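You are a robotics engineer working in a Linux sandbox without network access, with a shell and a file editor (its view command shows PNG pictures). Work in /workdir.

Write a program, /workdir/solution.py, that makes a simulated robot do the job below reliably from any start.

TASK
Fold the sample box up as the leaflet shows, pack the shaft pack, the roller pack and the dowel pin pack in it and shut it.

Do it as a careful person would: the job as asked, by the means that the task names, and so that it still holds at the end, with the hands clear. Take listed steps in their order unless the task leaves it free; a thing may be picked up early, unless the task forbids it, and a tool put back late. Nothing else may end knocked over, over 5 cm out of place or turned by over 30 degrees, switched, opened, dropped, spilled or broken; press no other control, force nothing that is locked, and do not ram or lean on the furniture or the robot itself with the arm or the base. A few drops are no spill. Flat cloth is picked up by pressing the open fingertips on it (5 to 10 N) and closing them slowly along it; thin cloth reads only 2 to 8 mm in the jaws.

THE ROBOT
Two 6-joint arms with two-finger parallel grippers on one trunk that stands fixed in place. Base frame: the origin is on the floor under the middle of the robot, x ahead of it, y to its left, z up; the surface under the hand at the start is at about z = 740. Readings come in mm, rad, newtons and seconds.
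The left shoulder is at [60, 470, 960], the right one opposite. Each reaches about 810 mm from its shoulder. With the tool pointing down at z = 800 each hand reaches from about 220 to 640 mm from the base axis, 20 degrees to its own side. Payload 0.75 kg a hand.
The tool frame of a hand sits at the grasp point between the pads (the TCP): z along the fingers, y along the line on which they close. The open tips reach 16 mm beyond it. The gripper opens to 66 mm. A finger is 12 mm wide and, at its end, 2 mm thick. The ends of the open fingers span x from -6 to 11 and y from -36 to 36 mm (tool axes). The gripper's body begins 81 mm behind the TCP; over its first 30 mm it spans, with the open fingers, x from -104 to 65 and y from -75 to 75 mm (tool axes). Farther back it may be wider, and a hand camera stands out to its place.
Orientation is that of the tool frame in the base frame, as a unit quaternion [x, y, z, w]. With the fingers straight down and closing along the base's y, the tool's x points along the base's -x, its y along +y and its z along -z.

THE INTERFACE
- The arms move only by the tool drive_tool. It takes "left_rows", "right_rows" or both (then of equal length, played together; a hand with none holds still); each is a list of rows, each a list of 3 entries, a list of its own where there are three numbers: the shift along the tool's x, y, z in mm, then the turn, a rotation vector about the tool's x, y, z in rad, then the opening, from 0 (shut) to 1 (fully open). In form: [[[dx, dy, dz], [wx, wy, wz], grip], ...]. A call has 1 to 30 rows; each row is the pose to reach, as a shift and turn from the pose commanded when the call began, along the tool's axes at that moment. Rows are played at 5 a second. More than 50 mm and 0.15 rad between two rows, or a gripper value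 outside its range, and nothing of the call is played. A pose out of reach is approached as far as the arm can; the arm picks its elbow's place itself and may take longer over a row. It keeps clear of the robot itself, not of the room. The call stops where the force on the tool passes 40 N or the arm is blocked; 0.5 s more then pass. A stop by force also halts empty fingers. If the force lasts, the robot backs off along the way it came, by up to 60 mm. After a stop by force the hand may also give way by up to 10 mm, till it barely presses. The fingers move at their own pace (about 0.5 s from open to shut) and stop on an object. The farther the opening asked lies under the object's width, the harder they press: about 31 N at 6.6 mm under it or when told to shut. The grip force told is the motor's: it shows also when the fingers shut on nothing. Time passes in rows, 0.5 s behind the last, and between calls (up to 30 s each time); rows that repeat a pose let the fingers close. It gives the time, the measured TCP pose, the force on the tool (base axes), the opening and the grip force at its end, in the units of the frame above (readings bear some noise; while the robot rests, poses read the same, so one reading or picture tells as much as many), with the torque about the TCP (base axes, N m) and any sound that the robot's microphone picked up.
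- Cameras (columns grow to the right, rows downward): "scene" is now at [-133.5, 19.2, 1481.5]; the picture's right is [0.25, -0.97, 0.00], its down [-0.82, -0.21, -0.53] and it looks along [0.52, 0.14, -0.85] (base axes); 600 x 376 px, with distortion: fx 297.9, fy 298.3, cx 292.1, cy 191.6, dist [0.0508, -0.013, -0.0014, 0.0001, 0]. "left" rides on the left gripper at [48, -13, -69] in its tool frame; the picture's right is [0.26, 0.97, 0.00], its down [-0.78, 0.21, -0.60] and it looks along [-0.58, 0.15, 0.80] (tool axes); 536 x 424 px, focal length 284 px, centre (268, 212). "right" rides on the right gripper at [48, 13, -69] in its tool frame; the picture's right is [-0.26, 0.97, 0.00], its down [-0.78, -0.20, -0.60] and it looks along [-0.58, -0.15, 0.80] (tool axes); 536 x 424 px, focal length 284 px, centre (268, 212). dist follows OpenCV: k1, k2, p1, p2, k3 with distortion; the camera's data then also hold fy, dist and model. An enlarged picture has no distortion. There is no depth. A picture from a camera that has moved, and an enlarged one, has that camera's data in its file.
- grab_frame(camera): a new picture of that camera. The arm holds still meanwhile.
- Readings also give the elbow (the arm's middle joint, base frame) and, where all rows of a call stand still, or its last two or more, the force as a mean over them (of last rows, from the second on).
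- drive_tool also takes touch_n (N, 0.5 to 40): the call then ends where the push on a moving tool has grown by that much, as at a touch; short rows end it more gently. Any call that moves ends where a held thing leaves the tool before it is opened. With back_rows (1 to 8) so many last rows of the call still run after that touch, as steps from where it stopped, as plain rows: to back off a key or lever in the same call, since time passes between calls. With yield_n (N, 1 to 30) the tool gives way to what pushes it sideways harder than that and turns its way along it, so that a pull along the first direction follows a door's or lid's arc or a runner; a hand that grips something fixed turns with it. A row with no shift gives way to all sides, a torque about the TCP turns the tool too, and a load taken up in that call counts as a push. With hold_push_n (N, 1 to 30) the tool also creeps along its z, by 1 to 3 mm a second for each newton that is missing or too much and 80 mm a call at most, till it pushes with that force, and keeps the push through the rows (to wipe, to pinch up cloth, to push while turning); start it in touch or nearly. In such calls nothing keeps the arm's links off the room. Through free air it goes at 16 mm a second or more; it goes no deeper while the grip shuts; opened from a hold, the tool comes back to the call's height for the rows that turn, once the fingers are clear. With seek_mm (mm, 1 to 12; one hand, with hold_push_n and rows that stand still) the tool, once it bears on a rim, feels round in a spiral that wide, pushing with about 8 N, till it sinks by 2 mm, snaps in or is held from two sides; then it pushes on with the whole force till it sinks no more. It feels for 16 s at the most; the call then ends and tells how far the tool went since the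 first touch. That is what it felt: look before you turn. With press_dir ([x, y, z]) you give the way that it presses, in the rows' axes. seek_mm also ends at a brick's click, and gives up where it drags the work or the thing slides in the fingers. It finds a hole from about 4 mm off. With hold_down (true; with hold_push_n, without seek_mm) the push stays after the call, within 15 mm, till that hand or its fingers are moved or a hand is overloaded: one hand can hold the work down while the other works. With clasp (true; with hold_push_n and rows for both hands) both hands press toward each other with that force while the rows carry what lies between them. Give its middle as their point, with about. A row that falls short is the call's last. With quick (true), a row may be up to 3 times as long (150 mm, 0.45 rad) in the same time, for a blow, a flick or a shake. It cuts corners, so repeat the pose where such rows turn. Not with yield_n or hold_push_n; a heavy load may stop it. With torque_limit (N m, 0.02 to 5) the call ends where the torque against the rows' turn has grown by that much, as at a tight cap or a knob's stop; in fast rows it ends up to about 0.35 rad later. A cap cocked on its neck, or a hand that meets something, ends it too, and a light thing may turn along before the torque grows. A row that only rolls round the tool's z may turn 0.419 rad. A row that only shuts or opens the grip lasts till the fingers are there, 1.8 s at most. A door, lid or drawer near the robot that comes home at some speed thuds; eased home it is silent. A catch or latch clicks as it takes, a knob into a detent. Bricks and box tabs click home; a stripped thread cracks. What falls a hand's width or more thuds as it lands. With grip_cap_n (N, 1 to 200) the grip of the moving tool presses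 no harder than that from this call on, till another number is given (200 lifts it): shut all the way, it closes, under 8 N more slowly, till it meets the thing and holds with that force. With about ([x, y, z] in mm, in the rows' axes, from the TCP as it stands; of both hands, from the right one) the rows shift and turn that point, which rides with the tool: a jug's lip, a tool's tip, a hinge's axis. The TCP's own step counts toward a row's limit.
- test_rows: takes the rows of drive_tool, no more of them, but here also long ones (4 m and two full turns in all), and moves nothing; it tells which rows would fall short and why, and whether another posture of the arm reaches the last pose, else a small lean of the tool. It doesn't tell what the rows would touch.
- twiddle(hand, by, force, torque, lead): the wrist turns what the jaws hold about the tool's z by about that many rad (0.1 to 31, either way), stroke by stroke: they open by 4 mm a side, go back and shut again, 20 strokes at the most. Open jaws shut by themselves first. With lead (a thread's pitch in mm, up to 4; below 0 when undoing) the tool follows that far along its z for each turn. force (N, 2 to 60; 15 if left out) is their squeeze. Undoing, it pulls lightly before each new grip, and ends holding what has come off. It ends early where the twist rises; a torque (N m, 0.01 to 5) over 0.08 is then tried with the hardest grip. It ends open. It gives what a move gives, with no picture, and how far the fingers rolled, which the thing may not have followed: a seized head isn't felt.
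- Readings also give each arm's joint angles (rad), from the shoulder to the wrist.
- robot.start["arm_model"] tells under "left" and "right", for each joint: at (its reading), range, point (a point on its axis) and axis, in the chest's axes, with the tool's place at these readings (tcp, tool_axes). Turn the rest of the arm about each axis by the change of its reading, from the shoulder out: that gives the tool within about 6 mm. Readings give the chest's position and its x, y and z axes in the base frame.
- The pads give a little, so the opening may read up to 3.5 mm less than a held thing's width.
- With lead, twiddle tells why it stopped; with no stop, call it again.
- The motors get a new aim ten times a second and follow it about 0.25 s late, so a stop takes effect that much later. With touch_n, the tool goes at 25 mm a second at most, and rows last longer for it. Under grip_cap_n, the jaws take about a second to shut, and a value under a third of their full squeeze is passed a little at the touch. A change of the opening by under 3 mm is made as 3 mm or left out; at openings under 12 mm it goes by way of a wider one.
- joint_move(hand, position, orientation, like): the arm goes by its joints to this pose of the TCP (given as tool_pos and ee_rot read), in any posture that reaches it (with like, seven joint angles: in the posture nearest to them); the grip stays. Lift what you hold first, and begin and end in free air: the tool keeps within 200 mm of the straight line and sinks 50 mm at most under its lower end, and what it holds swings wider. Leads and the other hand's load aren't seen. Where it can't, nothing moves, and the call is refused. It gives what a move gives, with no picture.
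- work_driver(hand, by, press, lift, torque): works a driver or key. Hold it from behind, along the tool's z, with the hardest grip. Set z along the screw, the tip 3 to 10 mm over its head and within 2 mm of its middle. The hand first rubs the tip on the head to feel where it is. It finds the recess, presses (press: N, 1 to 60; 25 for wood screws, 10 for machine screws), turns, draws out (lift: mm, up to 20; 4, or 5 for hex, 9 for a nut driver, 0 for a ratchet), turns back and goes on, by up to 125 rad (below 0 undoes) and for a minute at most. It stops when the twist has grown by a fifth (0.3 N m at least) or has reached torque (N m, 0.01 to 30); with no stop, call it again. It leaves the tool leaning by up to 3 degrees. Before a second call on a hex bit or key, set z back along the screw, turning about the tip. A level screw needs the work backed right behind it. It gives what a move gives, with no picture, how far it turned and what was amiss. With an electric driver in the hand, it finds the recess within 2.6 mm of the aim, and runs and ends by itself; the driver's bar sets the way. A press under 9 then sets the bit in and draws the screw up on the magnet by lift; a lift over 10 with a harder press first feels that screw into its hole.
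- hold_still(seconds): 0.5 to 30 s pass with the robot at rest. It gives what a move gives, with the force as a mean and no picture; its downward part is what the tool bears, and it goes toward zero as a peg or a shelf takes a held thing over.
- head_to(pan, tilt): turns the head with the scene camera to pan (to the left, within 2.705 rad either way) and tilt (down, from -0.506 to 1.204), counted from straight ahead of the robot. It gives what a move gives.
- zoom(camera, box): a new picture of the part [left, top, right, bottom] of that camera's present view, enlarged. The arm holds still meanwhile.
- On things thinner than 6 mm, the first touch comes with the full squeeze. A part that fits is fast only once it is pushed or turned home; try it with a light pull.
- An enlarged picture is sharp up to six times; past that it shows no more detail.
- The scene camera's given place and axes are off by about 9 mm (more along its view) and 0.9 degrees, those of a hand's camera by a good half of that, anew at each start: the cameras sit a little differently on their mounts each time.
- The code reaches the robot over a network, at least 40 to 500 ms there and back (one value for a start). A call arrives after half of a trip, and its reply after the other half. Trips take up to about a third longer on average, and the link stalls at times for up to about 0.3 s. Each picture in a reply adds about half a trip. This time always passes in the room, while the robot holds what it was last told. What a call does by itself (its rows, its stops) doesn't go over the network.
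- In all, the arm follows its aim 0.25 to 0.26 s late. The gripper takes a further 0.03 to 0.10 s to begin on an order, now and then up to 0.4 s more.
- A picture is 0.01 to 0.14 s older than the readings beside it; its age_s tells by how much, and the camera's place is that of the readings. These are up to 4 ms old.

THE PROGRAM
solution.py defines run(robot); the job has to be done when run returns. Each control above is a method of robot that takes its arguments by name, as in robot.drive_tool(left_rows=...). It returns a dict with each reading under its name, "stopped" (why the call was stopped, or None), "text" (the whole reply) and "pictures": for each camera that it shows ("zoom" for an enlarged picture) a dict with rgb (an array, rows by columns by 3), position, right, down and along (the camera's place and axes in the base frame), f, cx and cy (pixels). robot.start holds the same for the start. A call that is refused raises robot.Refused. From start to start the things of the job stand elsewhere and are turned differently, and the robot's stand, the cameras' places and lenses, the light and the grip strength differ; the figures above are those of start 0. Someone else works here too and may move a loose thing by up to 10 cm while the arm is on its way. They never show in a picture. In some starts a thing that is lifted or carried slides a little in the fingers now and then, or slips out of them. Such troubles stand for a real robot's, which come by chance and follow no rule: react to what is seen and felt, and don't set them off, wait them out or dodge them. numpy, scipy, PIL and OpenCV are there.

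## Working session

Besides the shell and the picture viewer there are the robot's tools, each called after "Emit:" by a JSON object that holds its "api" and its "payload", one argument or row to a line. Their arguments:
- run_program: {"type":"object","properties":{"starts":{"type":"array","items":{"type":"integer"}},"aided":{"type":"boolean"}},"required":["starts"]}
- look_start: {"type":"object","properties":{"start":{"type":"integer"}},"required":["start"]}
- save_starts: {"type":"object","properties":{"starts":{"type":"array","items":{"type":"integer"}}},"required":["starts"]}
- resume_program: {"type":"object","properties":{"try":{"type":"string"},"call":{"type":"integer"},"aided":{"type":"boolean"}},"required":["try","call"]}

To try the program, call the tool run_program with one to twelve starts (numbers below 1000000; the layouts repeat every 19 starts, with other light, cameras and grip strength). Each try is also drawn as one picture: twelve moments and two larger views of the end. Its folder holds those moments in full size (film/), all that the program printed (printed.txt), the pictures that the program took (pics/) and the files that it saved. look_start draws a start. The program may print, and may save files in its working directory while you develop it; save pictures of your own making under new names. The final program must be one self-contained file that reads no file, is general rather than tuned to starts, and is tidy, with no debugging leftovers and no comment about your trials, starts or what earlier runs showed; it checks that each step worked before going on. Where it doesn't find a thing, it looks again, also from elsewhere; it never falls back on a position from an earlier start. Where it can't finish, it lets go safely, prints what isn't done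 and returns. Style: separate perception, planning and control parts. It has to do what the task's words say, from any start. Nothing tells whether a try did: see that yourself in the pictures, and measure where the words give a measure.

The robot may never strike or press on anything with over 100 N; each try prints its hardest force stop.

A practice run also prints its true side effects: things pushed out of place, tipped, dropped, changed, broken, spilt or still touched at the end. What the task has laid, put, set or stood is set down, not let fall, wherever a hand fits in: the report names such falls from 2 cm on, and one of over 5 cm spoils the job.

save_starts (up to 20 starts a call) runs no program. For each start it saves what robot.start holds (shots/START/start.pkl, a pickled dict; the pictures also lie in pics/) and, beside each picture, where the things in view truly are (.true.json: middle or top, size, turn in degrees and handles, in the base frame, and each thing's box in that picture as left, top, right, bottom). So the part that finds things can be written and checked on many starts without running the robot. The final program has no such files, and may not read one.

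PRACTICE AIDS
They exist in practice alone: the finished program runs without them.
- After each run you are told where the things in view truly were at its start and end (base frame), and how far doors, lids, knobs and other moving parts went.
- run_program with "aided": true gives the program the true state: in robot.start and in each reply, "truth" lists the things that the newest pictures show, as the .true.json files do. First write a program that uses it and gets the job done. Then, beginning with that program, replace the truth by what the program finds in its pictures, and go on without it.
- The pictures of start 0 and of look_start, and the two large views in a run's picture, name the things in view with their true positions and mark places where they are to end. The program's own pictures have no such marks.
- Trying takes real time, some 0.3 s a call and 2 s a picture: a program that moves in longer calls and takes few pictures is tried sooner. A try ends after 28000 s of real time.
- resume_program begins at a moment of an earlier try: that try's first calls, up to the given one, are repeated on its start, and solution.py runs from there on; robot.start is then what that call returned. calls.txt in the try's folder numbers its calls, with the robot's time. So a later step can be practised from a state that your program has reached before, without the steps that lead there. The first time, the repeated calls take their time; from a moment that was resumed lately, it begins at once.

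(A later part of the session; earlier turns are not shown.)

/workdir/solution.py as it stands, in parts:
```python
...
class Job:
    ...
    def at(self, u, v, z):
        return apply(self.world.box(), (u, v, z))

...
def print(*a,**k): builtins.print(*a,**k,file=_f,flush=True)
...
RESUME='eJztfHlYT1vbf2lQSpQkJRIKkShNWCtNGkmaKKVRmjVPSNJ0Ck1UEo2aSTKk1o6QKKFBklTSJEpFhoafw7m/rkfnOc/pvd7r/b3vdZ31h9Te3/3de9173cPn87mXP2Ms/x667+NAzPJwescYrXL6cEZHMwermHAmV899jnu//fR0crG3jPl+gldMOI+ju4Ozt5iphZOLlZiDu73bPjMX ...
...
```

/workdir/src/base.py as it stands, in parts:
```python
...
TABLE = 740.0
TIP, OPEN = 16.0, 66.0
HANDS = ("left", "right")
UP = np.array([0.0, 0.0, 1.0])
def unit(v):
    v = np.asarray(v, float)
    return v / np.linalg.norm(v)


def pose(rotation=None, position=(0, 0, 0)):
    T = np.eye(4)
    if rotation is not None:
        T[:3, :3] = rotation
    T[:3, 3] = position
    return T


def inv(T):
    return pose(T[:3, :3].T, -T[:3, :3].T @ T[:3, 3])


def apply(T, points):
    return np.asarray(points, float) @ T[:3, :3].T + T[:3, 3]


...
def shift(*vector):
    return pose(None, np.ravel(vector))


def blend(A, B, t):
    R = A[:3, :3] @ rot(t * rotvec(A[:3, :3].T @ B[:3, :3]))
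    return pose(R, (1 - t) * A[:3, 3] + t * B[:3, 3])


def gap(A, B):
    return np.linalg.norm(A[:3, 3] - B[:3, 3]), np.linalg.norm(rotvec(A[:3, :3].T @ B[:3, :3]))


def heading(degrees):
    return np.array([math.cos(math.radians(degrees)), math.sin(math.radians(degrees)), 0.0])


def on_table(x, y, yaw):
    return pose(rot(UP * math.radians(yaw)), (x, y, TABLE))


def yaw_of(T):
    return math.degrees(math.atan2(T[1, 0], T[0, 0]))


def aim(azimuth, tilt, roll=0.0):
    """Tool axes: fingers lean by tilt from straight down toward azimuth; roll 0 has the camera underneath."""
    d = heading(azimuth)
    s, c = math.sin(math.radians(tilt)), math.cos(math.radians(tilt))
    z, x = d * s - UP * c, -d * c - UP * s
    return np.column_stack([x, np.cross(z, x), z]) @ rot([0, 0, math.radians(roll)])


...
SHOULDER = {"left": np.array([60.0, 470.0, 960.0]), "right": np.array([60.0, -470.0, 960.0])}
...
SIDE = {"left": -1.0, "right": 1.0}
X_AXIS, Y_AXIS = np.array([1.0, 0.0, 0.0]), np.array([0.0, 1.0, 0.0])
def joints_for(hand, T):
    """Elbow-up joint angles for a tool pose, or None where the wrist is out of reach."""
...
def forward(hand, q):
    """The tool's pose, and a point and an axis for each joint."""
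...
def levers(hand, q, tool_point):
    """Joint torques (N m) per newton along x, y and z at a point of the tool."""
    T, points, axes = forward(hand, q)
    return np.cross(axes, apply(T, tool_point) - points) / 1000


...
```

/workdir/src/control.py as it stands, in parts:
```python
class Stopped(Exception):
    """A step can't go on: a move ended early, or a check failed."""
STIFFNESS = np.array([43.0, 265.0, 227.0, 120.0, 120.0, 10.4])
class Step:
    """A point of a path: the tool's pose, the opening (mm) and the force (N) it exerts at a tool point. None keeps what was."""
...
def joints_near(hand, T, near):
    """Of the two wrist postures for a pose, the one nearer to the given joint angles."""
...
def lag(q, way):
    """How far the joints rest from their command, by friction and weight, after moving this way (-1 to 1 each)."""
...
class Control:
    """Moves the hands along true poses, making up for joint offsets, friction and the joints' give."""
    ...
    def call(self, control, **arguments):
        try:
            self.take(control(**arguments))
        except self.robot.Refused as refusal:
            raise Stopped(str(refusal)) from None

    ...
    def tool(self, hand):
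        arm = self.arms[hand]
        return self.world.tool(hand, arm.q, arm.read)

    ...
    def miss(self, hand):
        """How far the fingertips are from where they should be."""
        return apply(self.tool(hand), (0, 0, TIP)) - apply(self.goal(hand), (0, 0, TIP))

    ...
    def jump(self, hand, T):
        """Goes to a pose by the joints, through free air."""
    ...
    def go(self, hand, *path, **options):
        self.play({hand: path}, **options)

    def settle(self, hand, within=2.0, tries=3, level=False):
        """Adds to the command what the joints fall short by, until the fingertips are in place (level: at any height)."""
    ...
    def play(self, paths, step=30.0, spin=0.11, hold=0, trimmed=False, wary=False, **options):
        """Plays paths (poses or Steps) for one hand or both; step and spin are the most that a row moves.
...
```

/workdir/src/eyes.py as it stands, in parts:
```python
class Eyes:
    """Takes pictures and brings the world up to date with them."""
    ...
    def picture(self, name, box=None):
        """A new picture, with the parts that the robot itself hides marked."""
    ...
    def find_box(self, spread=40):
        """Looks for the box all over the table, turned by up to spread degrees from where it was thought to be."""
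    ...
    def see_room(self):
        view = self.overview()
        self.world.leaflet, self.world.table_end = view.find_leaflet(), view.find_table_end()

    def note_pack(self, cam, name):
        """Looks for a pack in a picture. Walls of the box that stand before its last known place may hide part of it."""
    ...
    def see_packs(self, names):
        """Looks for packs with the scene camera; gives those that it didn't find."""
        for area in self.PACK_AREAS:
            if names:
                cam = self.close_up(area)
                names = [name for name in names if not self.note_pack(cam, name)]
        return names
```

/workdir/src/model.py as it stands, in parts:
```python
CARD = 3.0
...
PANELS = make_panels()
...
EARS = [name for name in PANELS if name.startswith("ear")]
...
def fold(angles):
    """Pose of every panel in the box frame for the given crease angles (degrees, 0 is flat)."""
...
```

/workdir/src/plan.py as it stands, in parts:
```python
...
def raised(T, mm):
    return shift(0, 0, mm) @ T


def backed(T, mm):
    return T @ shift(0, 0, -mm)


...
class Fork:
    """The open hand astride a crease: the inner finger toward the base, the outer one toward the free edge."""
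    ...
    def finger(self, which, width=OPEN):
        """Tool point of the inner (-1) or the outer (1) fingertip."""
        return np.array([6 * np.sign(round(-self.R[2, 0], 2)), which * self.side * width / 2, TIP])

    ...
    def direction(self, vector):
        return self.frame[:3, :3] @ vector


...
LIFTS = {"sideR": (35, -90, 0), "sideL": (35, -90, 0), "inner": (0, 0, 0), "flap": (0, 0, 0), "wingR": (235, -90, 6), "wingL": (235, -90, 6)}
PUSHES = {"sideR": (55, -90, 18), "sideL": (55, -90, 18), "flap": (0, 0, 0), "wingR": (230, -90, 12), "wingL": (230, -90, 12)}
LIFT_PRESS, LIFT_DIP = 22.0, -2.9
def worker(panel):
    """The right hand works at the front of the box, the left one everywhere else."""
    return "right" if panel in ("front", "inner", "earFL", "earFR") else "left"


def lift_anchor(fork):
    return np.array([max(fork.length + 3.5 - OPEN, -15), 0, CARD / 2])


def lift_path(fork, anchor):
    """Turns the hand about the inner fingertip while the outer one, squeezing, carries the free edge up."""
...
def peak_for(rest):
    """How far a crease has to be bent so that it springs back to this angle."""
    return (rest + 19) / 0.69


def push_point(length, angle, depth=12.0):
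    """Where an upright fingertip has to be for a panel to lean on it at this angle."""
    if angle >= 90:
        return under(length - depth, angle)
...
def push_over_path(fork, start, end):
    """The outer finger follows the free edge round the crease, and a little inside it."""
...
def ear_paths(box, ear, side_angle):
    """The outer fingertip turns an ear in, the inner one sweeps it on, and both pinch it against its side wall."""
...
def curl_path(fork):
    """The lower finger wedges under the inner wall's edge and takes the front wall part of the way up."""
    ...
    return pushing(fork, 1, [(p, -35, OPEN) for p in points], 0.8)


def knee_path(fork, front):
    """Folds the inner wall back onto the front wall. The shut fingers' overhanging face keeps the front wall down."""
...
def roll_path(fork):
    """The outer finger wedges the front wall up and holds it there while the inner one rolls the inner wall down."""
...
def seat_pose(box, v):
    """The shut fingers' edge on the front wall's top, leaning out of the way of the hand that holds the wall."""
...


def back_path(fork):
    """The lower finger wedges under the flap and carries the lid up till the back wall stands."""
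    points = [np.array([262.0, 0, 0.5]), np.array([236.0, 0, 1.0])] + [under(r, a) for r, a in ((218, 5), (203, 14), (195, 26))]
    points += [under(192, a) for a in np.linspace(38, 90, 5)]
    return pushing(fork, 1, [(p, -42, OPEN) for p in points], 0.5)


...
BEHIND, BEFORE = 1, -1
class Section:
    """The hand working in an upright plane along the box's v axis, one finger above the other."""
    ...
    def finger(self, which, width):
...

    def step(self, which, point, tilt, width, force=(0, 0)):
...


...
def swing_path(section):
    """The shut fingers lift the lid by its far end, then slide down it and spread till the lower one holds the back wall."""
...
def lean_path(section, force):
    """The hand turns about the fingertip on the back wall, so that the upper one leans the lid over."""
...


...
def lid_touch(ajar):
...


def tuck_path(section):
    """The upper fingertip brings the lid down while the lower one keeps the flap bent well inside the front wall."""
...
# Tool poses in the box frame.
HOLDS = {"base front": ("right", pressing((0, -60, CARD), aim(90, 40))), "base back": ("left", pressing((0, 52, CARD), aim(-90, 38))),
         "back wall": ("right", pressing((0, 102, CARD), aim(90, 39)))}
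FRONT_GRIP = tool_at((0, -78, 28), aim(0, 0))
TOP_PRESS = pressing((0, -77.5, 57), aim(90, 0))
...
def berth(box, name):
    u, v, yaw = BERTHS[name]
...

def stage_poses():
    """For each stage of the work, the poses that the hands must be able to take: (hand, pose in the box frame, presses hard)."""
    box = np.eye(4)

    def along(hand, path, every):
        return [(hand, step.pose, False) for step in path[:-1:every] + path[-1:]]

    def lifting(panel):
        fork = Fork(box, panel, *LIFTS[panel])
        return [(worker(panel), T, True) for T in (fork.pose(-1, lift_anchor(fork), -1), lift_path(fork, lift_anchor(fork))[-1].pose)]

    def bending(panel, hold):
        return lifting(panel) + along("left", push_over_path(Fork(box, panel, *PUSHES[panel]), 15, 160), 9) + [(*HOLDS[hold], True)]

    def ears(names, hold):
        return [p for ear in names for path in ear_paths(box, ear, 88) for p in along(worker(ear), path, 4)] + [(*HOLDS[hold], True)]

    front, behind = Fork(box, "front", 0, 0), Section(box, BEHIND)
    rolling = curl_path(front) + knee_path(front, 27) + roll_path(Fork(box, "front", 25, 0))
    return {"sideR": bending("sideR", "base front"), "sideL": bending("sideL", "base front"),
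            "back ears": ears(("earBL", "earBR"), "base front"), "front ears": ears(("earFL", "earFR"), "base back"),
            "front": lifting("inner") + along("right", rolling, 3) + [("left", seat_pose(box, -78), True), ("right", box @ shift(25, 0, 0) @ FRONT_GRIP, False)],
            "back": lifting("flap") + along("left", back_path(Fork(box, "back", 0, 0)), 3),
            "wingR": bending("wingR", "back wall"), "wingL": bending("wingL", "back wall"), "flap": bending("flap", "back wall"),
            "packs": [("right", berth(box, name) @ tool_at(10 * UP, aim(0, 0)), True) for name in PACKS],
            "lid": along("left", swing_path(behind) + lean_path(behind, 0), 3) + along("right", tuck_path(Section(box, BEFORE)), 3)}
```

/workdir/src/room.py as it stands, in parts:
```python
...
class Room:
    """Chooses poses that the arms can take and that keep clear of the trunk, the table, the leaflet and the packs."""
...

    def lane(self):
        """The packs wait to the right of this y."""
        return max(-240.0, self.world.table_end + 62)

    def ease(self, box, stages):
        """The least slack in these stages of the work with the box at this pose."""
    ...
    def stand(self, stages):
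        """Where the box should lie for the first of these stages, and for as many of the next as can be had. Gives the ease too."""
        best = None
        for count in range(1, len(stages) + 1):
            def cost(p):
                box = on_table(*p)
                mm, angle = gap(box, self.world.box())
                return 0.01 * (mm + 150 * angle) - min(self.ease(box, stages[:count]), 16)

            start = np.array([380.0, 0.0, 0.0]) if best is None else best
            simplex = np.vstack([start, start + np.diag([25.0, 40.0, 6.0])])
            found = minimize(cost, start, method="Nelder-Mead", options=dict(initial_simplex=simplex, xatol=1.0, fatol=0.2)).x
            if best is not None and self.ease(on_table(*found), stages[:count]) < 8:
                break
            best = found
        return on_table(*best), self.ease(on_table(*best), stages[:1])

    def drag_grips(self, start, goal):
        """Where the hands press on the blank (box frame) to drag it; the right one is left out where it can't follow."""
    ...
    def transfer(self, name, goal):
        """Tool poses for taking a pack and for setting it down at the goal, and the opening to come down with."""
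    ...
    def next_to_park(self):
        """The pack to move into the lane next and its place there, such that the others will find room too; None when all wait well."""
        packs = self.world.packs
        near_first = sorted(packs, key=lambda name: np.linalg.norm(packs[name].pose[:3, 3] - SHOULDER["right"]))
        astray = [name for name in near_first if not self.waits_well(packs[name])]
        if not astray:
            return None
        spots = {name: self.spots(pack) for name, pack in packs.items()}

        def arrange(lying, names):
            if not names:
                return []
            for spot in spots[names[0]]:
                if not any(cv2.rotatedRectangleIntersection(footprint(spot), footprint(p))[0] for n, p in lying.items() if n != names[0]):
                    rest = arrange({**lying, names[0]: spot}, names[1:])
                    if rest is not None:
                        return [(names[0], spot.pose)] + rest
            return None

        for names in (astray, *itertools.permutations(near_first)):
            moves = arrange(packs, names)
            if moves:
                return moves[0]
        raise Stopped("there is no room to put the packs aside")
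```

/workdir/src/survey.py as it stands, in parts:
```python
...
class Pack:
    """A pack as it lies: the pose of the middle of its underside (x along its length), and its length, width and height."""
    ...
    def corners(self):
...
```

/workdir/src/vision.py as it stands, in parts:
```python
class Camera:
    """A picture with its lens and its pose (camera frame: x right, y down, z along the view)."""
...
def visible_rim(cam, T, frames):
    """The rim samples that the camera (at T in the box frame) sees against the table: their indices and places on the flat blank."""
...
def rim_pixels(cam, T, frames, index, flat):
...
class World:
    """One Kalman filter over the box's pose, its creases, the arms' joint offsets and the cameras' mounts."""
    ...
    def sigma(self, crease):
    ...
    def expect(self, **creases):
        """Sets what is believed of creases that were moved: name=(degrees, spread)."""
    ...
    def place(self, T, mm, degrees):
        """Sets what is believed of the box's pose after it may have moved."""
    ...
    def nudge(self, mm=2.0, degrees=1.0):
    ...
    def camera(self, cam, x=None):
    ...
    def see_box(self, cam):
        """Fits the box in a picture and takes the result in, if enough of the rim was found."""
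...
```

```bash
cd /workdir && cat > src/hands.py <<'E'


FREE = np.zeros(3)


def slack(path):
    """The same poses with no push."""
    return [Step(step.pose, force=FREE) for step in path]


class Hands:
    """What the hands can do. Each skill also tells the world what it expects to have changed."""

    def __init__(self, world, control, room):
        self.world, self.control, self.room, self.held = world, control, room, None

    def rise(self, hand, height=105):
        """Lifts the fingertips straight up to this height over the table, if they are lower."""
        C = self.control
        low = TABLE + height - apply(C.goal(hand), (0, 0, TIP))[2]
        if low > 5:
            C.go(hand, Step(force=FREE), raised(C.goal(hand), min(10, low)), raised(C.goal(hand), low), step=45)

    def travel(self, hand, T):
        self.rise(hand)
        self.control.jump(hand, T)

    def rest(self, hand):
        self.travel(hand, pose(aim(0, 0), (260, -560 * SIDE[hand], 1000)))

    def stand_back(self, hand, u, v, tilt=10, height=180):
        """Stands back toward the hand's own end of the box, with the camera on a place of it."""
        box = self.world.box()
        self.travel(hand, self.room.view(hand, apply(box, (u, v, 0)), box[:3, :3] @ aim(90 * SIDE[hand], tilt), height))

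    def approach(self, hand, T, width, within, hover=12):
        """Comes down to just over a pose and lines up there."""
        self.travel(hand, raised(T, 85))
        self.control.go(hand, Step(raised(T, 60), width), raised(T, hover), step=25)
        self.control.settle(hand, within, level=True)

    def press(self, force, width, **places):
        """Sets the fingertips of each hand on the card and presses."""
        C = self.control
        for hand, T in places.items():
            self.travel(hand, raised(T, 95))
        C.play({h: [Step(raised(T, 70), width), raised(T, 15)] for h, T in places.items()})
        C.play({h: [T, Step(force=-force * UP, at=(0, 0, TIP))] for h, T in places.items()}, step=6, hold=1)

    def hold(self, name):
        """Holds the blank down at one of the HOLDS, till let_go."""
        hand, T = HOLDS[name]
        self.press(16, 2, **{hand: self.world.box() @ T})
        self.held = name
        self.world.nudge(2, 0.5)
        if name == "back wall":
            self.world.expect(back=(0, 0.05), lid=(0, 0.05), base=(self.world.angle("base") + self.world.angle("back"), 4))

    def let_go(self):
        if self.held == "back wall":
            self.world.expect(base=(0, 0.05), back=(self.world.angle("base"), 6), lid=(0, 2))
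        if self.held:
            self.rise(HOLDS[self.held][0])
        self.held = None

    def drag(self, goal):
        """Slides the blank toward a new pose under lightly pressing fingers, as far as they follow it in one go."""
        C, start, force = self.control, self.world.box(), 5.0
        mm, angle = gap(start, goal)
        share = min(1.0, 140 / (mm + 1), 0.45 / (angle + 0.01))
        end = blend(start, goal, share * 1.12)
        grips = self.room.drag_grips(start, end)
        if len(grips) == 1:
            end = pose(start[:3, :3], end[:3, 3])
        self.press(force, OPEN, **{h: start @ G for h, G in grips.items()})
        paths = {}
        for hand, G in grips.items():
            poses = [blend(start, end, t) @ G for t in np.linspace(0, 1, 5)]
            paths[hand] = [Step(b, force=force * (0.25 * unit(b[:3, 3] - a[:3, 3] + 1e-6) - UP)) for a, b in zip(poses, poses[1:])]
        self.world.place(blend(start, end, 0.88), 5 + 0.1 * mm * share, 3 * (3 - len(grips)))
        C.play(paths, step=10, spin=0.04, hold=1)
        for hand in grips:
            C.settle(hand, within=3, tries=2, level=True)
        eased = {h: pose(C.goal(h)[:3, :3], np.append(C.tool(h)[:2, 3], C.goal(h)[2, 3])) for h in grips}
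        C.play({h: [Step(T, force=-force * UP), Step(force=FREE), raised(T, 10), raised(T, 102)] for h, T in eased.items()})

    def carry(self, goal):
        """The right hand takes the tray lightly by its front wall and slides it to a new pose."""
        C, start = self.control, self.world.box()
        self.approach("right", start @ FRONT_GRIP, 40, 2.0, hover=40)
        C.go("right", start @ FRONT_GRIP, Step(width=6), hold=2, step=20)
        grip = inv(start) @ C.tool("right")
        C.go("right", *[blend(start, goal, t) @ FRONT_GRIP for t in np.linspace(0, 1, 5)[1:]], step=15, spin=0.06, hold=1)
        C.settle("right", 3.0, tries=2, level=True)
        self.world.place(C.tool("right") @ inv(grip), 4, 2)
        C.go("right", Step(width=40), Step(), raised(C.goal("right"), 90))

    def lift_edge(self, panel, squeeze):
        """Prises a flat panel's edge off the table: one fingertip stands by the crease, the other squeezes the edge and rises."""
        C, hand, fork = self.control, worker(panel), Fork(self.world.box(), panel, *LIFTS[panel])

        def anchored():
            return np.append(apply(inv(fork.frame) @ C.tool(hand), fork.finger(-1, C.arms[hand].width))[:2], CARD / 2)

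        T = fork.pose(-1, lift_anchor(fork), -1)
        self.approach(hand, T, OPEN, 1.0)
        C.go(hand, T, Step(force=-LIFT_PRESS * UP, at=fork.finger(-1)), step=5, hold=1)
        width = min(fork.length - anchored()[0], OPEN)
        C.go(hand, Step(fork.pose(-1, anchored(), -1, width), width - 8), hold=3, grip_cap_n=squeeze)
        anchor = anchored()
        C.go(hand, fork.pose(-1, anchor, LIFT_DIP, C.arms[hand].width))
        C.go(hand, *lift_path(fork, anchor), spin=0.14)
        T = C.goal(hand)
        C.go(hand, Step(width=min(C.arms[hand].width + 4, OPEN), force=FREE), raised(T, 3), Step(width=OPEN), backed(T, 25),
             raised(backed(T, 25), 80), grip_cap_n=200)
        self.world.nudge(3, 2)
        self.world.expect(**{panel: (10, 9)})

    def push_over(self, panel, peak):
        """Bends a lifted panel far past upright, since the card springs about half the way back."""
        C, W, fork = self.control, self.world, Fork(self.world.box(), panel, *PUSHES[panel])
        path = push_over_path(fork, W.angle(panel), peak)
        self.approach("left", path[0].pose, OPEN, 1.5, hover=25)
        C.go("left", path[0], step=20)
        C.go("left", *path[1:], step=8, hold=1)
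        C.settle("left", 2.0, tries=2)
        if peak > 165:
            C.go("left", Step(force=-6 * UP), hold=1)
        back = slack(push_over_path(fork, 85, peak)[-2:0:-1])
        C.go("left", *back, raised(back[-1].pose, 70), step=15)
        W.nudge()
        W.expect(**{panel: (rest_after(peak), 5)}, **{ear: (-25, 10) for ear in EARS if PANELS[ear].parent == panel})

    def fold_ear(self, ear):
        C, W, hand, side = self.control, self.world, worker(ear), PANELS[ear].parent
        turn_in, sweep, pinch = ear_paths(W.box(), ear, W.angle(side))
        if W.angle(ear) < 30:
            self.travel(hand, raised(turn_in[0].pose, 95))
            C.go(hand, Step(raised(turn_in[0].pose, 60), OPEN), turn_in[0], step=25)
            C.go(hand, *turn_in[1:], step=8)
            C.go(hand, *slack(turn_in[-2:2:-1]), raised(turn_in[3].pose, 70), step=25)
        else:
            self.travel(hand, raised(sweep[0].pose, 75))
        C.go(hand, Step(raised(sweep[0].pose, 45), sweep[0].width), sweep[0], step=25)
        C.go(hand, *sweep[1:], step=8)
        C.settle(hand, 2.0, tries=2)
        C.go(hand, *pinch[3:], hold=1)
        C.go(hand, *pinch[::-1], raised(pinch[0].pose, 75), step=15)
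        W.nudge()
        W.expect(**{ear: (86, 8), side: (W.angle(side), 3)})

    def wedge(self, hand, path, step):
        """Slides the lower finger in under a lifted edge and along the path."""
        self.approach(hand, path[0].pose, OPEN, 2.0, hover=15)
        self.control.go(hand, path[0], step=20)
        self.control.settle(hand, 1.0)
        self.control.go(hand, *path[1:], step=step)

    def curl_front(self):
        fork = Fork(self.world.box(), "front", 0, 0)
        path = curl_path(fork)
        self.wedge("right", path, 8)
        self.control.go("right", *slack(path[-2:-4:-1]), shift(fork.direction(65 * X_AXIS)) @ path[-3].pose, step=15)
        self.world.nudge()
        self.world.expect(front=(22, 9), top=(2, 4), inner=(self.world.angle("inner"), 5))

    def fold_knee(self):
        C, fork = self.control, Fork(self.world.box(), "front", 0, 0)
        path = knee_path(fork, self.world.angle("front") + 3)
        self.approach("right", shift(fork.direction(15 * X_AXIS)) @ path[0].pose, path[0].width, 3.0, hover=0)
        C.go("right", *path, step=8)
        C.go("right", Step(force=-7 * UP), hold=1)
        C.go("right", *slack(path[-2:-5:-1]), shift(fork.direction(50 * X_AXIS)) @ path[-4].pose, step=15)
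        self.world.nudge()
        self.world.expect(front=(10, 6), top=(6, 8), inner=(80, 12))

    def roll_front(self):
        """Stands the front wall up, rolls the inner wall down behind it and keeps the two lightly pinched."""
        C, fork = self.control, Fork(self.world.box(), "front", 25, 0)
        path = roll_path(fork)
        self.approach("right", shift(fork.direction((50, 0, 25))) @ path[0].pose, OPEN, 3.0, hover=0)
        C.go("right", path[0])
        C.settle("right", 1.0)
        C.go("right", *path[1:], step=8, spin=0.06)
        C.go("right", *[Step(fork.pose(1, (0.5, 0, z), 0, w), w, FREE) for w, z in ((14, 20), (10, 17), (6, 14), (4, 12))], hold=2)
        C.go("right", Step(width=7.5), hold=2)
        self.world.expect(front=(90, 5), top=(70, 12), inner=(108, 12))

    def seat_front(self):
        """While the right hand pinches the front wall, the left one presses its top till the tabs click. Both let go."""
        C, box, heard = self.control, self.world.box(), self.control.clicks
        self.let_go()
        T = seat_pose(box, apply(inv(box) @ C.tool("right"), (0, 0, TIP))[1] + 1.5)
        away = shift(box[:3, :3] @ (0, 90, 45)) @ T
        C.go("left", Step(away, 0), raised(T, 8))
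        C.settle("left", 1.0, level=True)
        C.go("left", T, Step(raised(T, -3), force=-12 * UP), step=4, hold=1)
        for force in (24, 31):
            if C.clicks < heard + 2:
                C.go("left", Step(force=-force * UP), hold=1)
        C.go("right", Step(width=24), hold=1)
        C.go("left", Step(force=FREE), raised(T, 10), away)
        self.stand_back("left", 0, 40)
        self.rise("right")
        self.world.nudge(3, 1.5)

    def press_front(self):
        """Presses the front wall's top straight down, so that the tabs sit all the way in."""
        T = self.world.box() @ TOP_PRESS
        self.approach("right", T, 0, 1.0, hover=10)
        self.control.go("right", T, Step(force=-31 * UP, at=(0, 0, TIP)), step=4, hold=1)
        self.rise("right")
        self.world.nudge()

    def raise_back(self):
        fork = Fork(self.world.box(), "back", 0, 0)
        path = back_path(fork)
        self.wedge("left", path, 12)
        out = shift(fork.direction(75 * X_AXIS)) @ path[3].pose
        self.control.go("left", *slack(path[-2:2:-1]), out, raised(out, 130), step=20)
        self.world.nudge(4, 2)
        self.world.expect(back=(20, 10), lid=(0, 3), flap=(self.world.angle("flap"), 8))

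    def take_pack(self, T, opening, width, height):
        """Grips a pack and lifts it. Tells whether it is in the hand."""
        C = self.control
        self.approach("right", T, opening, 1.5, hover=35)
        C.go("right", T, step=15)
        C.go("right", Step(width=0), hold=5, grip_cap_n=20)
        if not -6 < C.arms["right"].width - width < 12:
            C.go("right", Step(width=opening), Step(), Step(), raised(T, 100), grip_cap_n=200)
            return False
        C.carrying = True
        C.go("right", raised(T, 15), raised(T, height), step=10, hold=1)
        return C.arms["right"].width > width - 8

    def put_pack(self, T, width, height):
        """Carries the pack at this height to over its place, lowers it and lets go."""
        C = self.control
        C.go("right", *self.room.way_round("right", C.goal("right"), raised(T, height)), step=22, spin=0.09)
        C.settle("right", 1.0, level=True)
        C.go("right", raised(T, 10), step=15)
        C.settle("right", 1.0, level=True)
        C.go("right", raised(T, -1), step=6, hold=1)
        C.carrying = False
        C.go("right", Step(width=width + 8), Step(), Step(), raised(T, 100), grip_cap_n=200)

    def swing_lid(self):
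        """The left hand stands the back wall up, leans the lid over the box and stays there."""
        C, section = self.control, Section(self.world.box(), BEHIND)
        path = swing_path(section)
        start = shift(section.box[:3, 1] * 15) @ path[0].pose
        self.travel("left", raised(start, 130))
        C.go("left", Step(raised(start, 40), 0), path[0], step=25)
        C.go("left", *path[1:], step=14)
        C.go("left", *lean_path(section, 2), spin=0.06, hold=1)
        self.world.nudge(3, 1)
        self.world.expect(back=(89, 3), lid=(55, 6))

    def tuck_flap(self):
        """The right hand brings the lid down with its flap inside the front wall. Tells whether the lid went home."""
        C, section = self.control, Section(self.world.box(), BEFORE)
        path = tuck_path(section)
        self.travel("right", raised(path[0].pose, 55))
        C.go("right", Step(raised(path[0].pose, 20), OPEN), path[0])
        C.settle("right", 1.0)
        C.go("right", *path[1:], step=6, spin=0.06)
        C.go("right", section.step(1, lid_touch(9), 12, 52), section.step(1, lid_touch(9), 10, OPEN), hold=1)
        C.go("right", section.step(1, lid_touch(5), 12, OPEN), step=4, hold=1)
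        if C.miss("right")[2] > 8:
            return False
        C.go("right", section.step(1, lid_touch(0), 14, OPEN, (0, -2)), step=4, hold=1)
        C.go("right", Step(force=-8 * UP), hold=1)
        self.world.expect(back=(89, 3), lid=(90, 3), flap=(88, 3))
        return True

    def leave_lid(self):
        C = self.control
        T = backed(C.goal("left"), 60)
        C.go("left", Step(force=FREE), T, raised(T, 80))
        self.rise("right", 150)
E
cat > src/job.py <<'E'


class Job:
    """The steps of the leaflet, each checked in a picture and repeated where it didn't work."""

    # Camera poses that show the arms' errors: turn from the arm's own direction, tilt and roll.
    SURVEY = ((0, 0, 0), (-30, 15, 0), (35, 20, 0), (0, 25, -40), (0, 10, 40), (-8, 25, 90), (20, -15, -70))
    # Where the working hand looks to see a panel: u, v and tilt.
    VIEWS = {"sideR": (90, 20, 10), "sideL": (-90, 20, 10), "earBR": (60, 40, 10), "earBL": (-60, 40, 10), "earFR": (60, -90, 10),
             "earFL": (-60, -90, 10), "inner": (0, -120, 10), "front": (0, -100, 10), "flap": (0, 230, 0), "wingR": (70, 150, 0), "wingL": (-70, 150, 0)}
    FLAT, TRAY = ["sideR", "sideL", "back ears", "front ears", "front"], ["back", "wingR", "wingL", "flap", "packs", "lid"]

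    def __init__(self, robot):
        self.robot, self.world = robot, World()
        self.control, self.room = Control(robot, self.world), Room(self.world)
        self.eyes, self.hands = Eyes(robot, self.world, self.control), Hands(self.world, self.control, self.room)
        self.unsurveyed = {hand: list(self.SURVEY) for hand in HANDS}

    def steps(self):
        return {"find the things": self.look_round, "put the packs aside": self.park_packs, "raise the sides": self.raise_sides,
                "fold the ears in": self.fold_ears, "lock the front wall": self.fold_front, "raise the back wall": self.raise_back,
                "fold the wings and the flap": self.fold_lid, "pack the box": self.pack, "shut the lid": self.shut}

    def look(self, name, **doubts):
        if not (self.eyes.see_box(name, **doubts) or (self.eyes.find_box() and self.eyes.see_box(name, **doubts))):
            raise Stopped("the box isn't in sight")

    def inspect(self, panel, **doubts):
        self.hands.stand_back(worker(panel), *self.VIEWS[panel])
        self.look(worker(panel), **doubts)

    def look_round(self):
        self.control.call(self.robot.head_to, pan=0.0, tilt=1.0)
        for hand in HANDS:
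            self.hands.rest(hand)
        if not self.eyes.find_box(180):
            raise Stopped("the blank isn't in sight")
        self.eyes.see_room()
        for hand in HANDS:
            self.survey(hand)
            self.hands.rest(hand)
        self.eyes.see_room()
        missing = self.eyes.see_packs(list(PACKS))
        if missing:
            raise Stopped(f"the {missing[0]} isn't in sight")

    def survey(self, hand):
        """Looks at the blank from all the postures that can be had, to learn where the hand truly is."""
        target = self.world.at(30, 60 if hand == "left" else -110)
        radial = yaw_of(target - SHOULDER[hand])
        for view in list(self.unsurveyed[hand]):
            swing, tilt, roll = view
            T = self.room.view(hand, target, aim(radial - SIDE[hand] * swing, tilt, -SIDE[hand] * roll), 205)
            if self.room.slack(hand, T) >= 0:
                self.hands.travel(hand, T)
                self.look(hand)
                self.unsurveyed[hand].remove(view)

    def look_at_pack(self, name):
        """Looks at a pack from close by; where it isn't there, all over the table."""
        for _ in range(2):
            middle = self.world.packs[name].pose[:3, 3]
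            radial = yaw_of(middle - SHOULDER["right"])
            self.hands.travel("right", self.room.view("right", middle - 25 * heading(radial), aim(radial, -14), 220))
            if self.eyes.note_pack(self.eyes.picture("right"), name):
                return self.world.packs[name]
            self.hands.rest("right")
            self.eyes.see_packs([name])
        raise Stopped(f"the {name} isn't in sight")

    def move_pack(self, name, goal, height):
        width = self.look_at_pack(name).size[1]
        take, put, opening = self.room.transfer(name, goal)
        if self.hands.take_pack(take, opening, width, height):
            self.hands.put_pack(put, width, height)
            self.world.packs[name].pose = goal

    def park_packs(self):
        for _ in range(9):
            move = self.room.next_to_park()
            if move is None:
                return
            self.move_pack(*move, 48)
            self.look_at_pack(move[0])
        raise Stopped("the packs are still in the way")

    def bring(self, stage):
        """Moves the box, if need be, to where the hands can do this stage."""
        W, flat = self.world, stage in self.FLAT
        if self.room.ease(W.box(), [stage]) >= 0:
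            return
        self.hands.let_go()
        stages = self.FLAT if flat else self.TRAY
        goal, stages = self.room.stand(stages[stages.index(stage):])
        for _ in range(7):
            if self.room.ease(W.box(), stages) >= min(0, self.room.ease(goal, stages) - 5):
                break
            if flat:
                self.hands.drag(goal)
            else:
                self.hands.carry(goal)
            self.look("scene")
        if self.room.ease(W.box(), [stage]) < -12:
            raise Stopped("the box can't be brought within reach")
        self.hands.stand_back("right", 0, -120)
        self.look("right")

    def hold(self, name, panel):
        """Has the other hand hold the blank down for work on this panel."""
        if self.hands.held != name:
            self.hands.let_go()
            self.hands.stand_back(worker(panel), *self.VIEWS[panel])
            self.hands.hold(name)
            self.look(worker(panel))

    def lift(self, panel, enough=13):
        for squeeze in (7, 7, 9, 5, 8, None):
            if self.world.angle(panel) - self.world.sigma(panel) >= enough:
                return
            if squeeze:
                self.hands.lift_edge(panel, squeeze)
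                self.inspect(panel)
        raise Stopped("an edge doesn't come off the table")

    def bend(self, panel, hold, rest, least):
        """Bends a panel up till it stays at the rest angle, or at the least one."""
        W, peak = self.world, peak_for(rest)
        for _ in range(4):
            if W.angle(panel) >= least:
                return
            self.bring(panel)
            self.hold(hold, panel)
            self.lift(panel)
            self.hands.push_over(panel, peak)
            self.inspect(panel)
            if W.angle(panel) > 0.6 * rest:
                peak = min(peak + peak_for(rest) - peak_for(W.angle(panel)), 174)
        if W.angle(panel) < least - 4:
            raise Stopped("a panel doesn't stay folded")

    def raise_sides(self):
        self.bring("sideR")
        if any(self.unsurveyed.values()):
            for hand, other in (HANDS, HANDS[::-1]):
                self.hands.rest(other)
                self.survey(hand)
        for side in ("sideR", "sideL"):
            self.bend(side, "base front", 88, 82)

    def fold_ears(self):
        for ear in ("earBL", "earBR", "earFL", "earFR"):
            for _ in range(3):
                if self.world.angle(ear) < 60:
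                    self.bring("back ears" if "B" in ear else "front ears")
                    self.hold("base front" if "B" in ear else "base back", ear)
                    self.hands.fold_ear(ear)
                    self.inspect(ear, **{ear: np.arange(-40, 125, 4)})
            if self.world.angle(ear) < 60:
                raise Stopped("an ear doesn't stay folded")

    def fold_front(self):
        W, hands = self.world, self.hands
        for _ in range(8):
            if self.control.clicks >= 2:
                W.expect(front=(90, 0.05), top=(79, 0.05), inner=(101, 0.05), earFL=(89, 0.05), earFR=(89, 0.05))
                return
            self.bring("front")
            self.hold("base back", "front")
            if W.angle("top") + W.angle("inner") > 45:
                hands.roll_front()
                hands.seat_front()
            elif W.angle("front") > 14:
                hands.fold_knee()
            else:
                self.lift("inner", 5)
                hands.curl_front()
            self.inspect("front")
            self.look("scene")
        raise Stopped("the tabs don't click into their slots")

    def raise_back(self):
        for _ in range(3):
            self.bring("back")
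            self.inspect("flap")
            self.lift("flap")
            self.hands.raise_back()
            self.hands.stand_back("left", 0, 200, 10, 260)
            self.look("left")
            self.look("scene")
            if self.world.angle("back") > 9:
                return
        raise Stopped("the back wall doesn't come up")

    def fold_lid(self):
        for panel, rest, least in (("wingR", 96, 87), ("wingL", 96, 87), ("flap", 65, 55)):
            self.bend(panel, "back wall", rest, least)
        self.hands.rise("left", 170)
        self.hands.rest("left")
        self.hands.let_go()

    def packed(self, name):
        pack = self.world.packs[name]
        u, v, _ = apply(inv(self.world.box()), pack.corners()).T
        return np.abs(u).max() < 92 and -73 < v.min() and v.max() < 76

    def pack(self):
        self.bring("packs")
        self.bring("lid")
        self.hands.press_front()
        for name in PACKS:
            for _ in range(4):
                if not self.packed(name):
                    self.hands.stand_back("right", 0, -20)
                    self.look("right")
                    self.move_pack(name, berth(self.world.box(), name), 78)
                    self.look_at_pack(name)
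            if not self.packed(name):
                raise Stopped(f"the {name} isn't in the box")

    def shut(self):
        self.hands.stand_back("right", 0, -60)
        self.look("right")
        self.hands.swing_lid()
        self.look("scene")
        self.hands.tuck_flap()
        self.hands.leave_lid()
        for hand in HANDS:
            self.hands.rest(hand)
        self.look("scene")
E
python3 - <<'E'
s=open('/workdir/src/base.py').read()
s=s.replace('''def yaw_of(T):
    return math.degrees(math.atan2(T[1, 0], T[0, 0]))
''','''def bearing(vector):
    return math.degrees(math.atan2(vector[1], vector[0]))


def yaw_of(T):
    return bearing(T[:, 0])
''')
open('/workdir/src/base.py','w').write(s)
s=open('/workdir/src/job.py').read()
s=s.replace("yaw_of(target - SHOULDER[hand])","bearing(target - SHOULDER[hand])").replace('yaw_of(middle - SHOULDER["right"])','bearing(middle - SHOULDER["right"])')
open('/workdir/src/job.py','w').write(s)
s=open('/workdir/src/plan.py').read()
s=s.replace('''    return (rest + 19) / 0.69
''','''    return (rest + 19) / 0.69


def rest_after(peak):
    return 0.69 * peak - 19
''')
open('/workdir/src/plan.py','w').write(s)
s=open('/workdir/src/room.py').read()
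s=s.replace('''        """Where the box should lie for the first of these stages, and for as many of the next as can be had. Gives the ease too."""
        best = None
''','''        """Where the box should lie for the first of these stages and as many of the next as can be had there; also gives those."""
        best, served = None, stages[:1]
''').replace('''            best = found
        return on_table(*best), self.ease(on_table(*best), stages[:1])''','''            best, served = found, stages[:count]
        return on_table(*best), served''')
s=s.replace('''    def lane(self):''','''    def way_round(self, hand, start, end):
        """Poses from one to the other at an even height, on which the wrist turns the way that its joints allow."""
        first, last = joints_for(hand, start), joints_near(hand, end, joints_for(hand, start))
        return [pose(forward(hand, first + (last - first) * t)[0][:3, :3], blend(start, end, t)[:3, 3]) for t in np.linspace(0, 1, 7)[1:]]

    def lane(self):''')
open('/workdir/src/room.py','w').write(s)
E
cat > src/dev.py <<'E'

import pickle, time, builtins, base64, zlib, traceback, sys, os
_f=open('log.txt','w')
def log(*a,**k): builtins.print(*a,**k,file=_f,flush=True)
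np.set_printoptions(suppress=True,linewidth=200,precision=1)
TN={'left side':'sideL','right side':'sideR','left front ear':'earFL','right front ear':'earFR','left back ear':'earBL','right back ear':'earBR','front wall':'front','wall top':'top','inner wall':'inner','back wall':'back','lid':'lid','lid flap':'flap','left lid wing':'wingL','right lid wing':'wingR'}
class Spy:
    def __init__(s,robot): s.r=robot; s.n=0; s.start=robot.start; s.Refused=robot.Refused; s.truth={}; s.fresh={}; s.t=0; s.note(robot.start)
    def note(s,r):
        s.t=r.get('clock',s.t)
        if r.get('pictures'):
            s.pic=r['pictures']
            if r.get('truth'): s.fresh={t['name'].replace('sample box ',''):t for t in r['truth']}; s.truth.update(s.fresh)
    def __getattr__(s,name):
        def f(**kw):
            try: r=getattr(s.r,name)(**kw)
            except Exception as e: log('   REFUSED',s.n,name,e); raise
            finally: s.n+=1
            s.note(r)
            ex=[(k,v) for k,v in r.items() if not k.startswith(('left_','right_','text','truth','chest','head','pictures','stopped','clock','left joints','right joints','stops so far','taken'))]
            if r.get('stopped'): ex.append(r['stopped'])
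            if ex and name not in('zoom','test_rows'): log('   EXTRA',s.n,ex)
            return r
        return f
    def angles(s): return {TN[k]:v['now'] for k,v in s.fresh.items() if k in TN and 'now' in v}
    def tell(s):
        b=s.fresh.get('sample box',{})
        return f"{b.get('centre')} {b.get('yaw')} {b.get('tilt')} "+' '.join(f"{k}={v:.0f}" for k,v in s.angles().items() if abs(v)>0.5)
def felt(C,h):
    a=C.arms[h]; qc=joints_near(h,a.command,a.q)
    if qc is None: return np.zeros(3)
    tau=(qc+lag(a.q,a.way)-a.q)*STIFFNESS; w=1/np.array([0.12,1.5,1.0,0.4,0.4,0.1])
    return np.linalg.lstsq(levers(h,a.q,a.step.at)*w[:,None],tau*w,rcond=None)[0]
def caller():
    f=sys._getframe(2)
    while f.f_code.co_name in('go','settle','g','play','travel','approach','wedge','press','rise','look','see_box','inspect'): f=f.f_back
    return f'{f.f_code.co_name}:{f.f_lineno}'
def show(C,tag,*hands):
    for h in hands or HANDS:
        a=C.arms[h];T=C.tool(h);Bi=inv(C.world.box());R=Bi[:3,:3]
        log(f"   .{C.robot.n} {tag} {h[0]} tip={apply(Bi@T,[0,0,TIP])} d={R@C.miss(h)} f={R@felt(C,h)} w={a.width}")
def draw_fit(cam,T,angles,name=None,up=1):
    im=cv2.resize(cam.rgb,None,fx=up,fy=up,interpolation=cv2.INTER_CUBIC).copy()
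    fr=fold(angles); idx,flat=visible_rim(cam,T,fr)
    if len(idx):
        for p in rim_pixels(cam,T,fr,idx,flat): cv2.circle(im,tuple(np.round((p+0.5)*up-0.5).astype(int).tolist()),1,(0,255,0),-1)
    cs,_=cv2.findContours(cv2.resize(cam.blocked,None,fx=up,fy=up),cv2.RETR_LIST,cv2.CHAIN_APPROX_SIMPLE); cv2.drawContours(im,cs,-1,(255,0,0),1)
    if name: cv2.imwrite(name,im[:,:,::-1])
    return im
def world_state(W): return dict(vars(W),x=W.x.copy(),P=W.P.copy(),packs={n:dict(vars(p)) for n,p in W.packs.items()})
def set_world(W,st): vars(W).update(st); W.x=W.x.copy(); W.P=W.P.copy(); W.packs={n:Pack(**p) for n,p in st['packs'].items()}
def cam_state(cam): return {k:v for k,v in vars(cam).items() if k not in('smooth','brown')}
def cam_from(st):
    cam=Camera.__new__(Camera); vars(cam).update(st); cam.smooth=cv2.GaussianBlur(cam.rgb.astype(np.float32),(0,0),0.7); cam.brown=cam.smooth[...,0]-cam.smooth[...,2]; return cam
def wrap(cls,name):
    def deco(new):
        old=getattr(cls,name)
        def g(self,*a,**k): return new(old,self,*a,**k)
        setattr(cls,name,g)
    return deco
def instrument(spy):
    os.makedirs('d',exist_ok=True)
    @wrap(Control,'play')
    def g(old,C,paths,*a,**k):
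        tag=caller()
        try: return old(C,paths,*a,**k)
        finally: show(C,tag,*paths)
    @wrap(Eyes,'picture')
    def g(old,E,*a,**k):
        cam=old(E,*a,**k); E.last=cam
        pickle.dump(dict(cam=cam_state(cam),world=world_state(E.world),truth=spy.fresh),open(f'd/{spy.n:04d}.pkl','wb'))
        return cam
    @wrap(World,'see_box')
    def g(old,W,cam):
        fit=old(W,cam); t=spy.angles(); b=spy.fresh.get('sample box')
        draw_fit(cam,inv(W.box())@W.camera(cam),W.angles(),f'd/fit{spy.n:04d}.jpg')
        err=f"err={np.r_[W.x[:2]-b['centre'][:2],yaw_of(W.box())-b['yaw']]}" if b else ''
        log(f"  #{spy.n} t={spy.t:.0f} {caller()} {cam.hand or 'scene'}",'NOFIT' if fit is None else f"s={fit['score']:.2f} n={fit['count']:.0f} z={fit['surprise']:.0f}",np.r_[W.x[:2],yaw_of(W.box())],err,
            ' '.join(f"{k}={v:.0f}"+(f"~{W.sigma(k):.0f}" if W.sigma(k)>1.5 else '')+(f"/{t[k]:.0f}" if k in t and abs(t[k]-v)>2 else '') for k,v in W.angles().items() if abs(v)>1 or abs(t.get(k,0))>1))
        return fit
    @wrap(World,'likeliest')
    def g(old,W,cam,crease,*a,**k):
        r=old(W,cam,crease,*a,**k); log(f'  likeliest {crease} {r} /',spy.angles().get(crease)); return r
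    @wrap(Eyes,'note_pack')
    def g(old,E,cam,name):
        p=old(E,cam,name); t=spy.fresh.get(name)
        log(f"  #{spy.n} {name} {cam.hand or 'scene'}",p and f"{np.r_[p.pose[:3,3],yaw_of(p.pose)]} m={p.match:.2f} seen={p.seen:.2f} h={p.size[2]}",
            (f"err={np.r_[p.pose[:2,3]-t['centre'][:2],(yaw_of(p.pose)-t['yaw']+90)%180-90]} z={t['centre'][2]}" if p else f"TRUE {t['centre']}") if t else '')
        return p
    @wrap(Eyes,'see_room')
    def g(old,E):
        old(E); log('  room',E.world.leaflet if E.world.leaflet is None else E.world.leaflet.ravel(),E.world.table_end)
    @wrap(Room,'stand')
    def g(old,R,stages):
        T,st=old(R,stages); log('  stand',np.r_[T[:2,3],yaw_of(T)],st,round(R.ease(T,st))); return T,st
    for name in ('drag','carry','lift_edge','push_over','fold_ear','curl_front','fold_knee','roll_front','seat_front','press_front','raise_back','take_pack','put_pack','swing_lid','tuck_flap','leave_lid','hold'):
        def make(name):
            @wrap(Hands,name)
            def g(old,H,*a,**k):
                log(f'> {name}',*[np.r_[x[:3,3],bearing(-x[:,0]),np.degrees(np.arccos(np.clip(-x[2,2] if x[2,2]<0.9 else 1,-1,1)))] if isinstance(x,np.ndarray) else x for x in a],f'#{spy.n} t={spy.t:.0f}')
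                r=old(H,*a,**k)
                if name in PEEK: spy.grab_frame(camera='scene'); log('  peek',spy.tell())
                if r is not None: log('  ->',r)
                return r
        make(name)
PEEK=()
def checkpoint(J,name):
    C=J.control
    st=dict(n=C.robot.n,name=name,world=world_state(J.world),arms={h:dict(vars(a),step=vars(a.step)) for h,a in C.arms.items()},clicks=C.clicks,held=J.hands.held,
            job={k:v for k,v in vars(J).items() if k not in('robot','world','control','room','eyes','hands')},scene=J.eyes.scene and dict(cam_state(J.eyes.scene),rgb=np.zeros((1,1,3),np.uint8),blocked=None))
    pickle.dump(st,open(f'ck_{name}.pkl','wb')); log(f'== checkpoint {name} call {C.robot.n} t={C.robot.t}')
def restore(J,blob):
    st=pickle.loads(zlib.decompress(base64.b64decode(blob))); C=J.control
    set_world(J.world,st['world']); C.robot.n=st['n']; vars(J).update(st['job']); C.clicks=st['clicks']; J.hands.held=st['held']; J.eyes.scene=cam_from(st['scene'])
    for h,d in st['arms'].items(): vars(C.arms[h]).update(dict(d,step=Step(**d['step'])))
    return st['name']
def run_stages(robot,last=None):
    spy=Spy(robot); instrument(spy); J=Job(spy); done=restore(J,RESUME) if RESUME else None
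    try:
        for f in J.steps().values():
            if done:
                if f.__name__==done: done=None
                continue
            J.attempt(f) if hasattr(J,'attempt') else f()
            checkpoint(J,f.__name__)
            if f.__name__==last: break
    except Exception:
        log(traceback.format_exc()); show(J.control,'fail')
    log('END',spy.t,spy.tell())
E
sed -i "s/parts=\[.*/parts=['base','model','vision','survey','eyes','control','plan','room','hands','job','dev']/" mk
cat > exp.py <<'E'
def run(robot): run_stages(robot,'look_round')
E
./mk exp.py
```

```text
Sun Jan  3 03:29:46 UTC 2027
```

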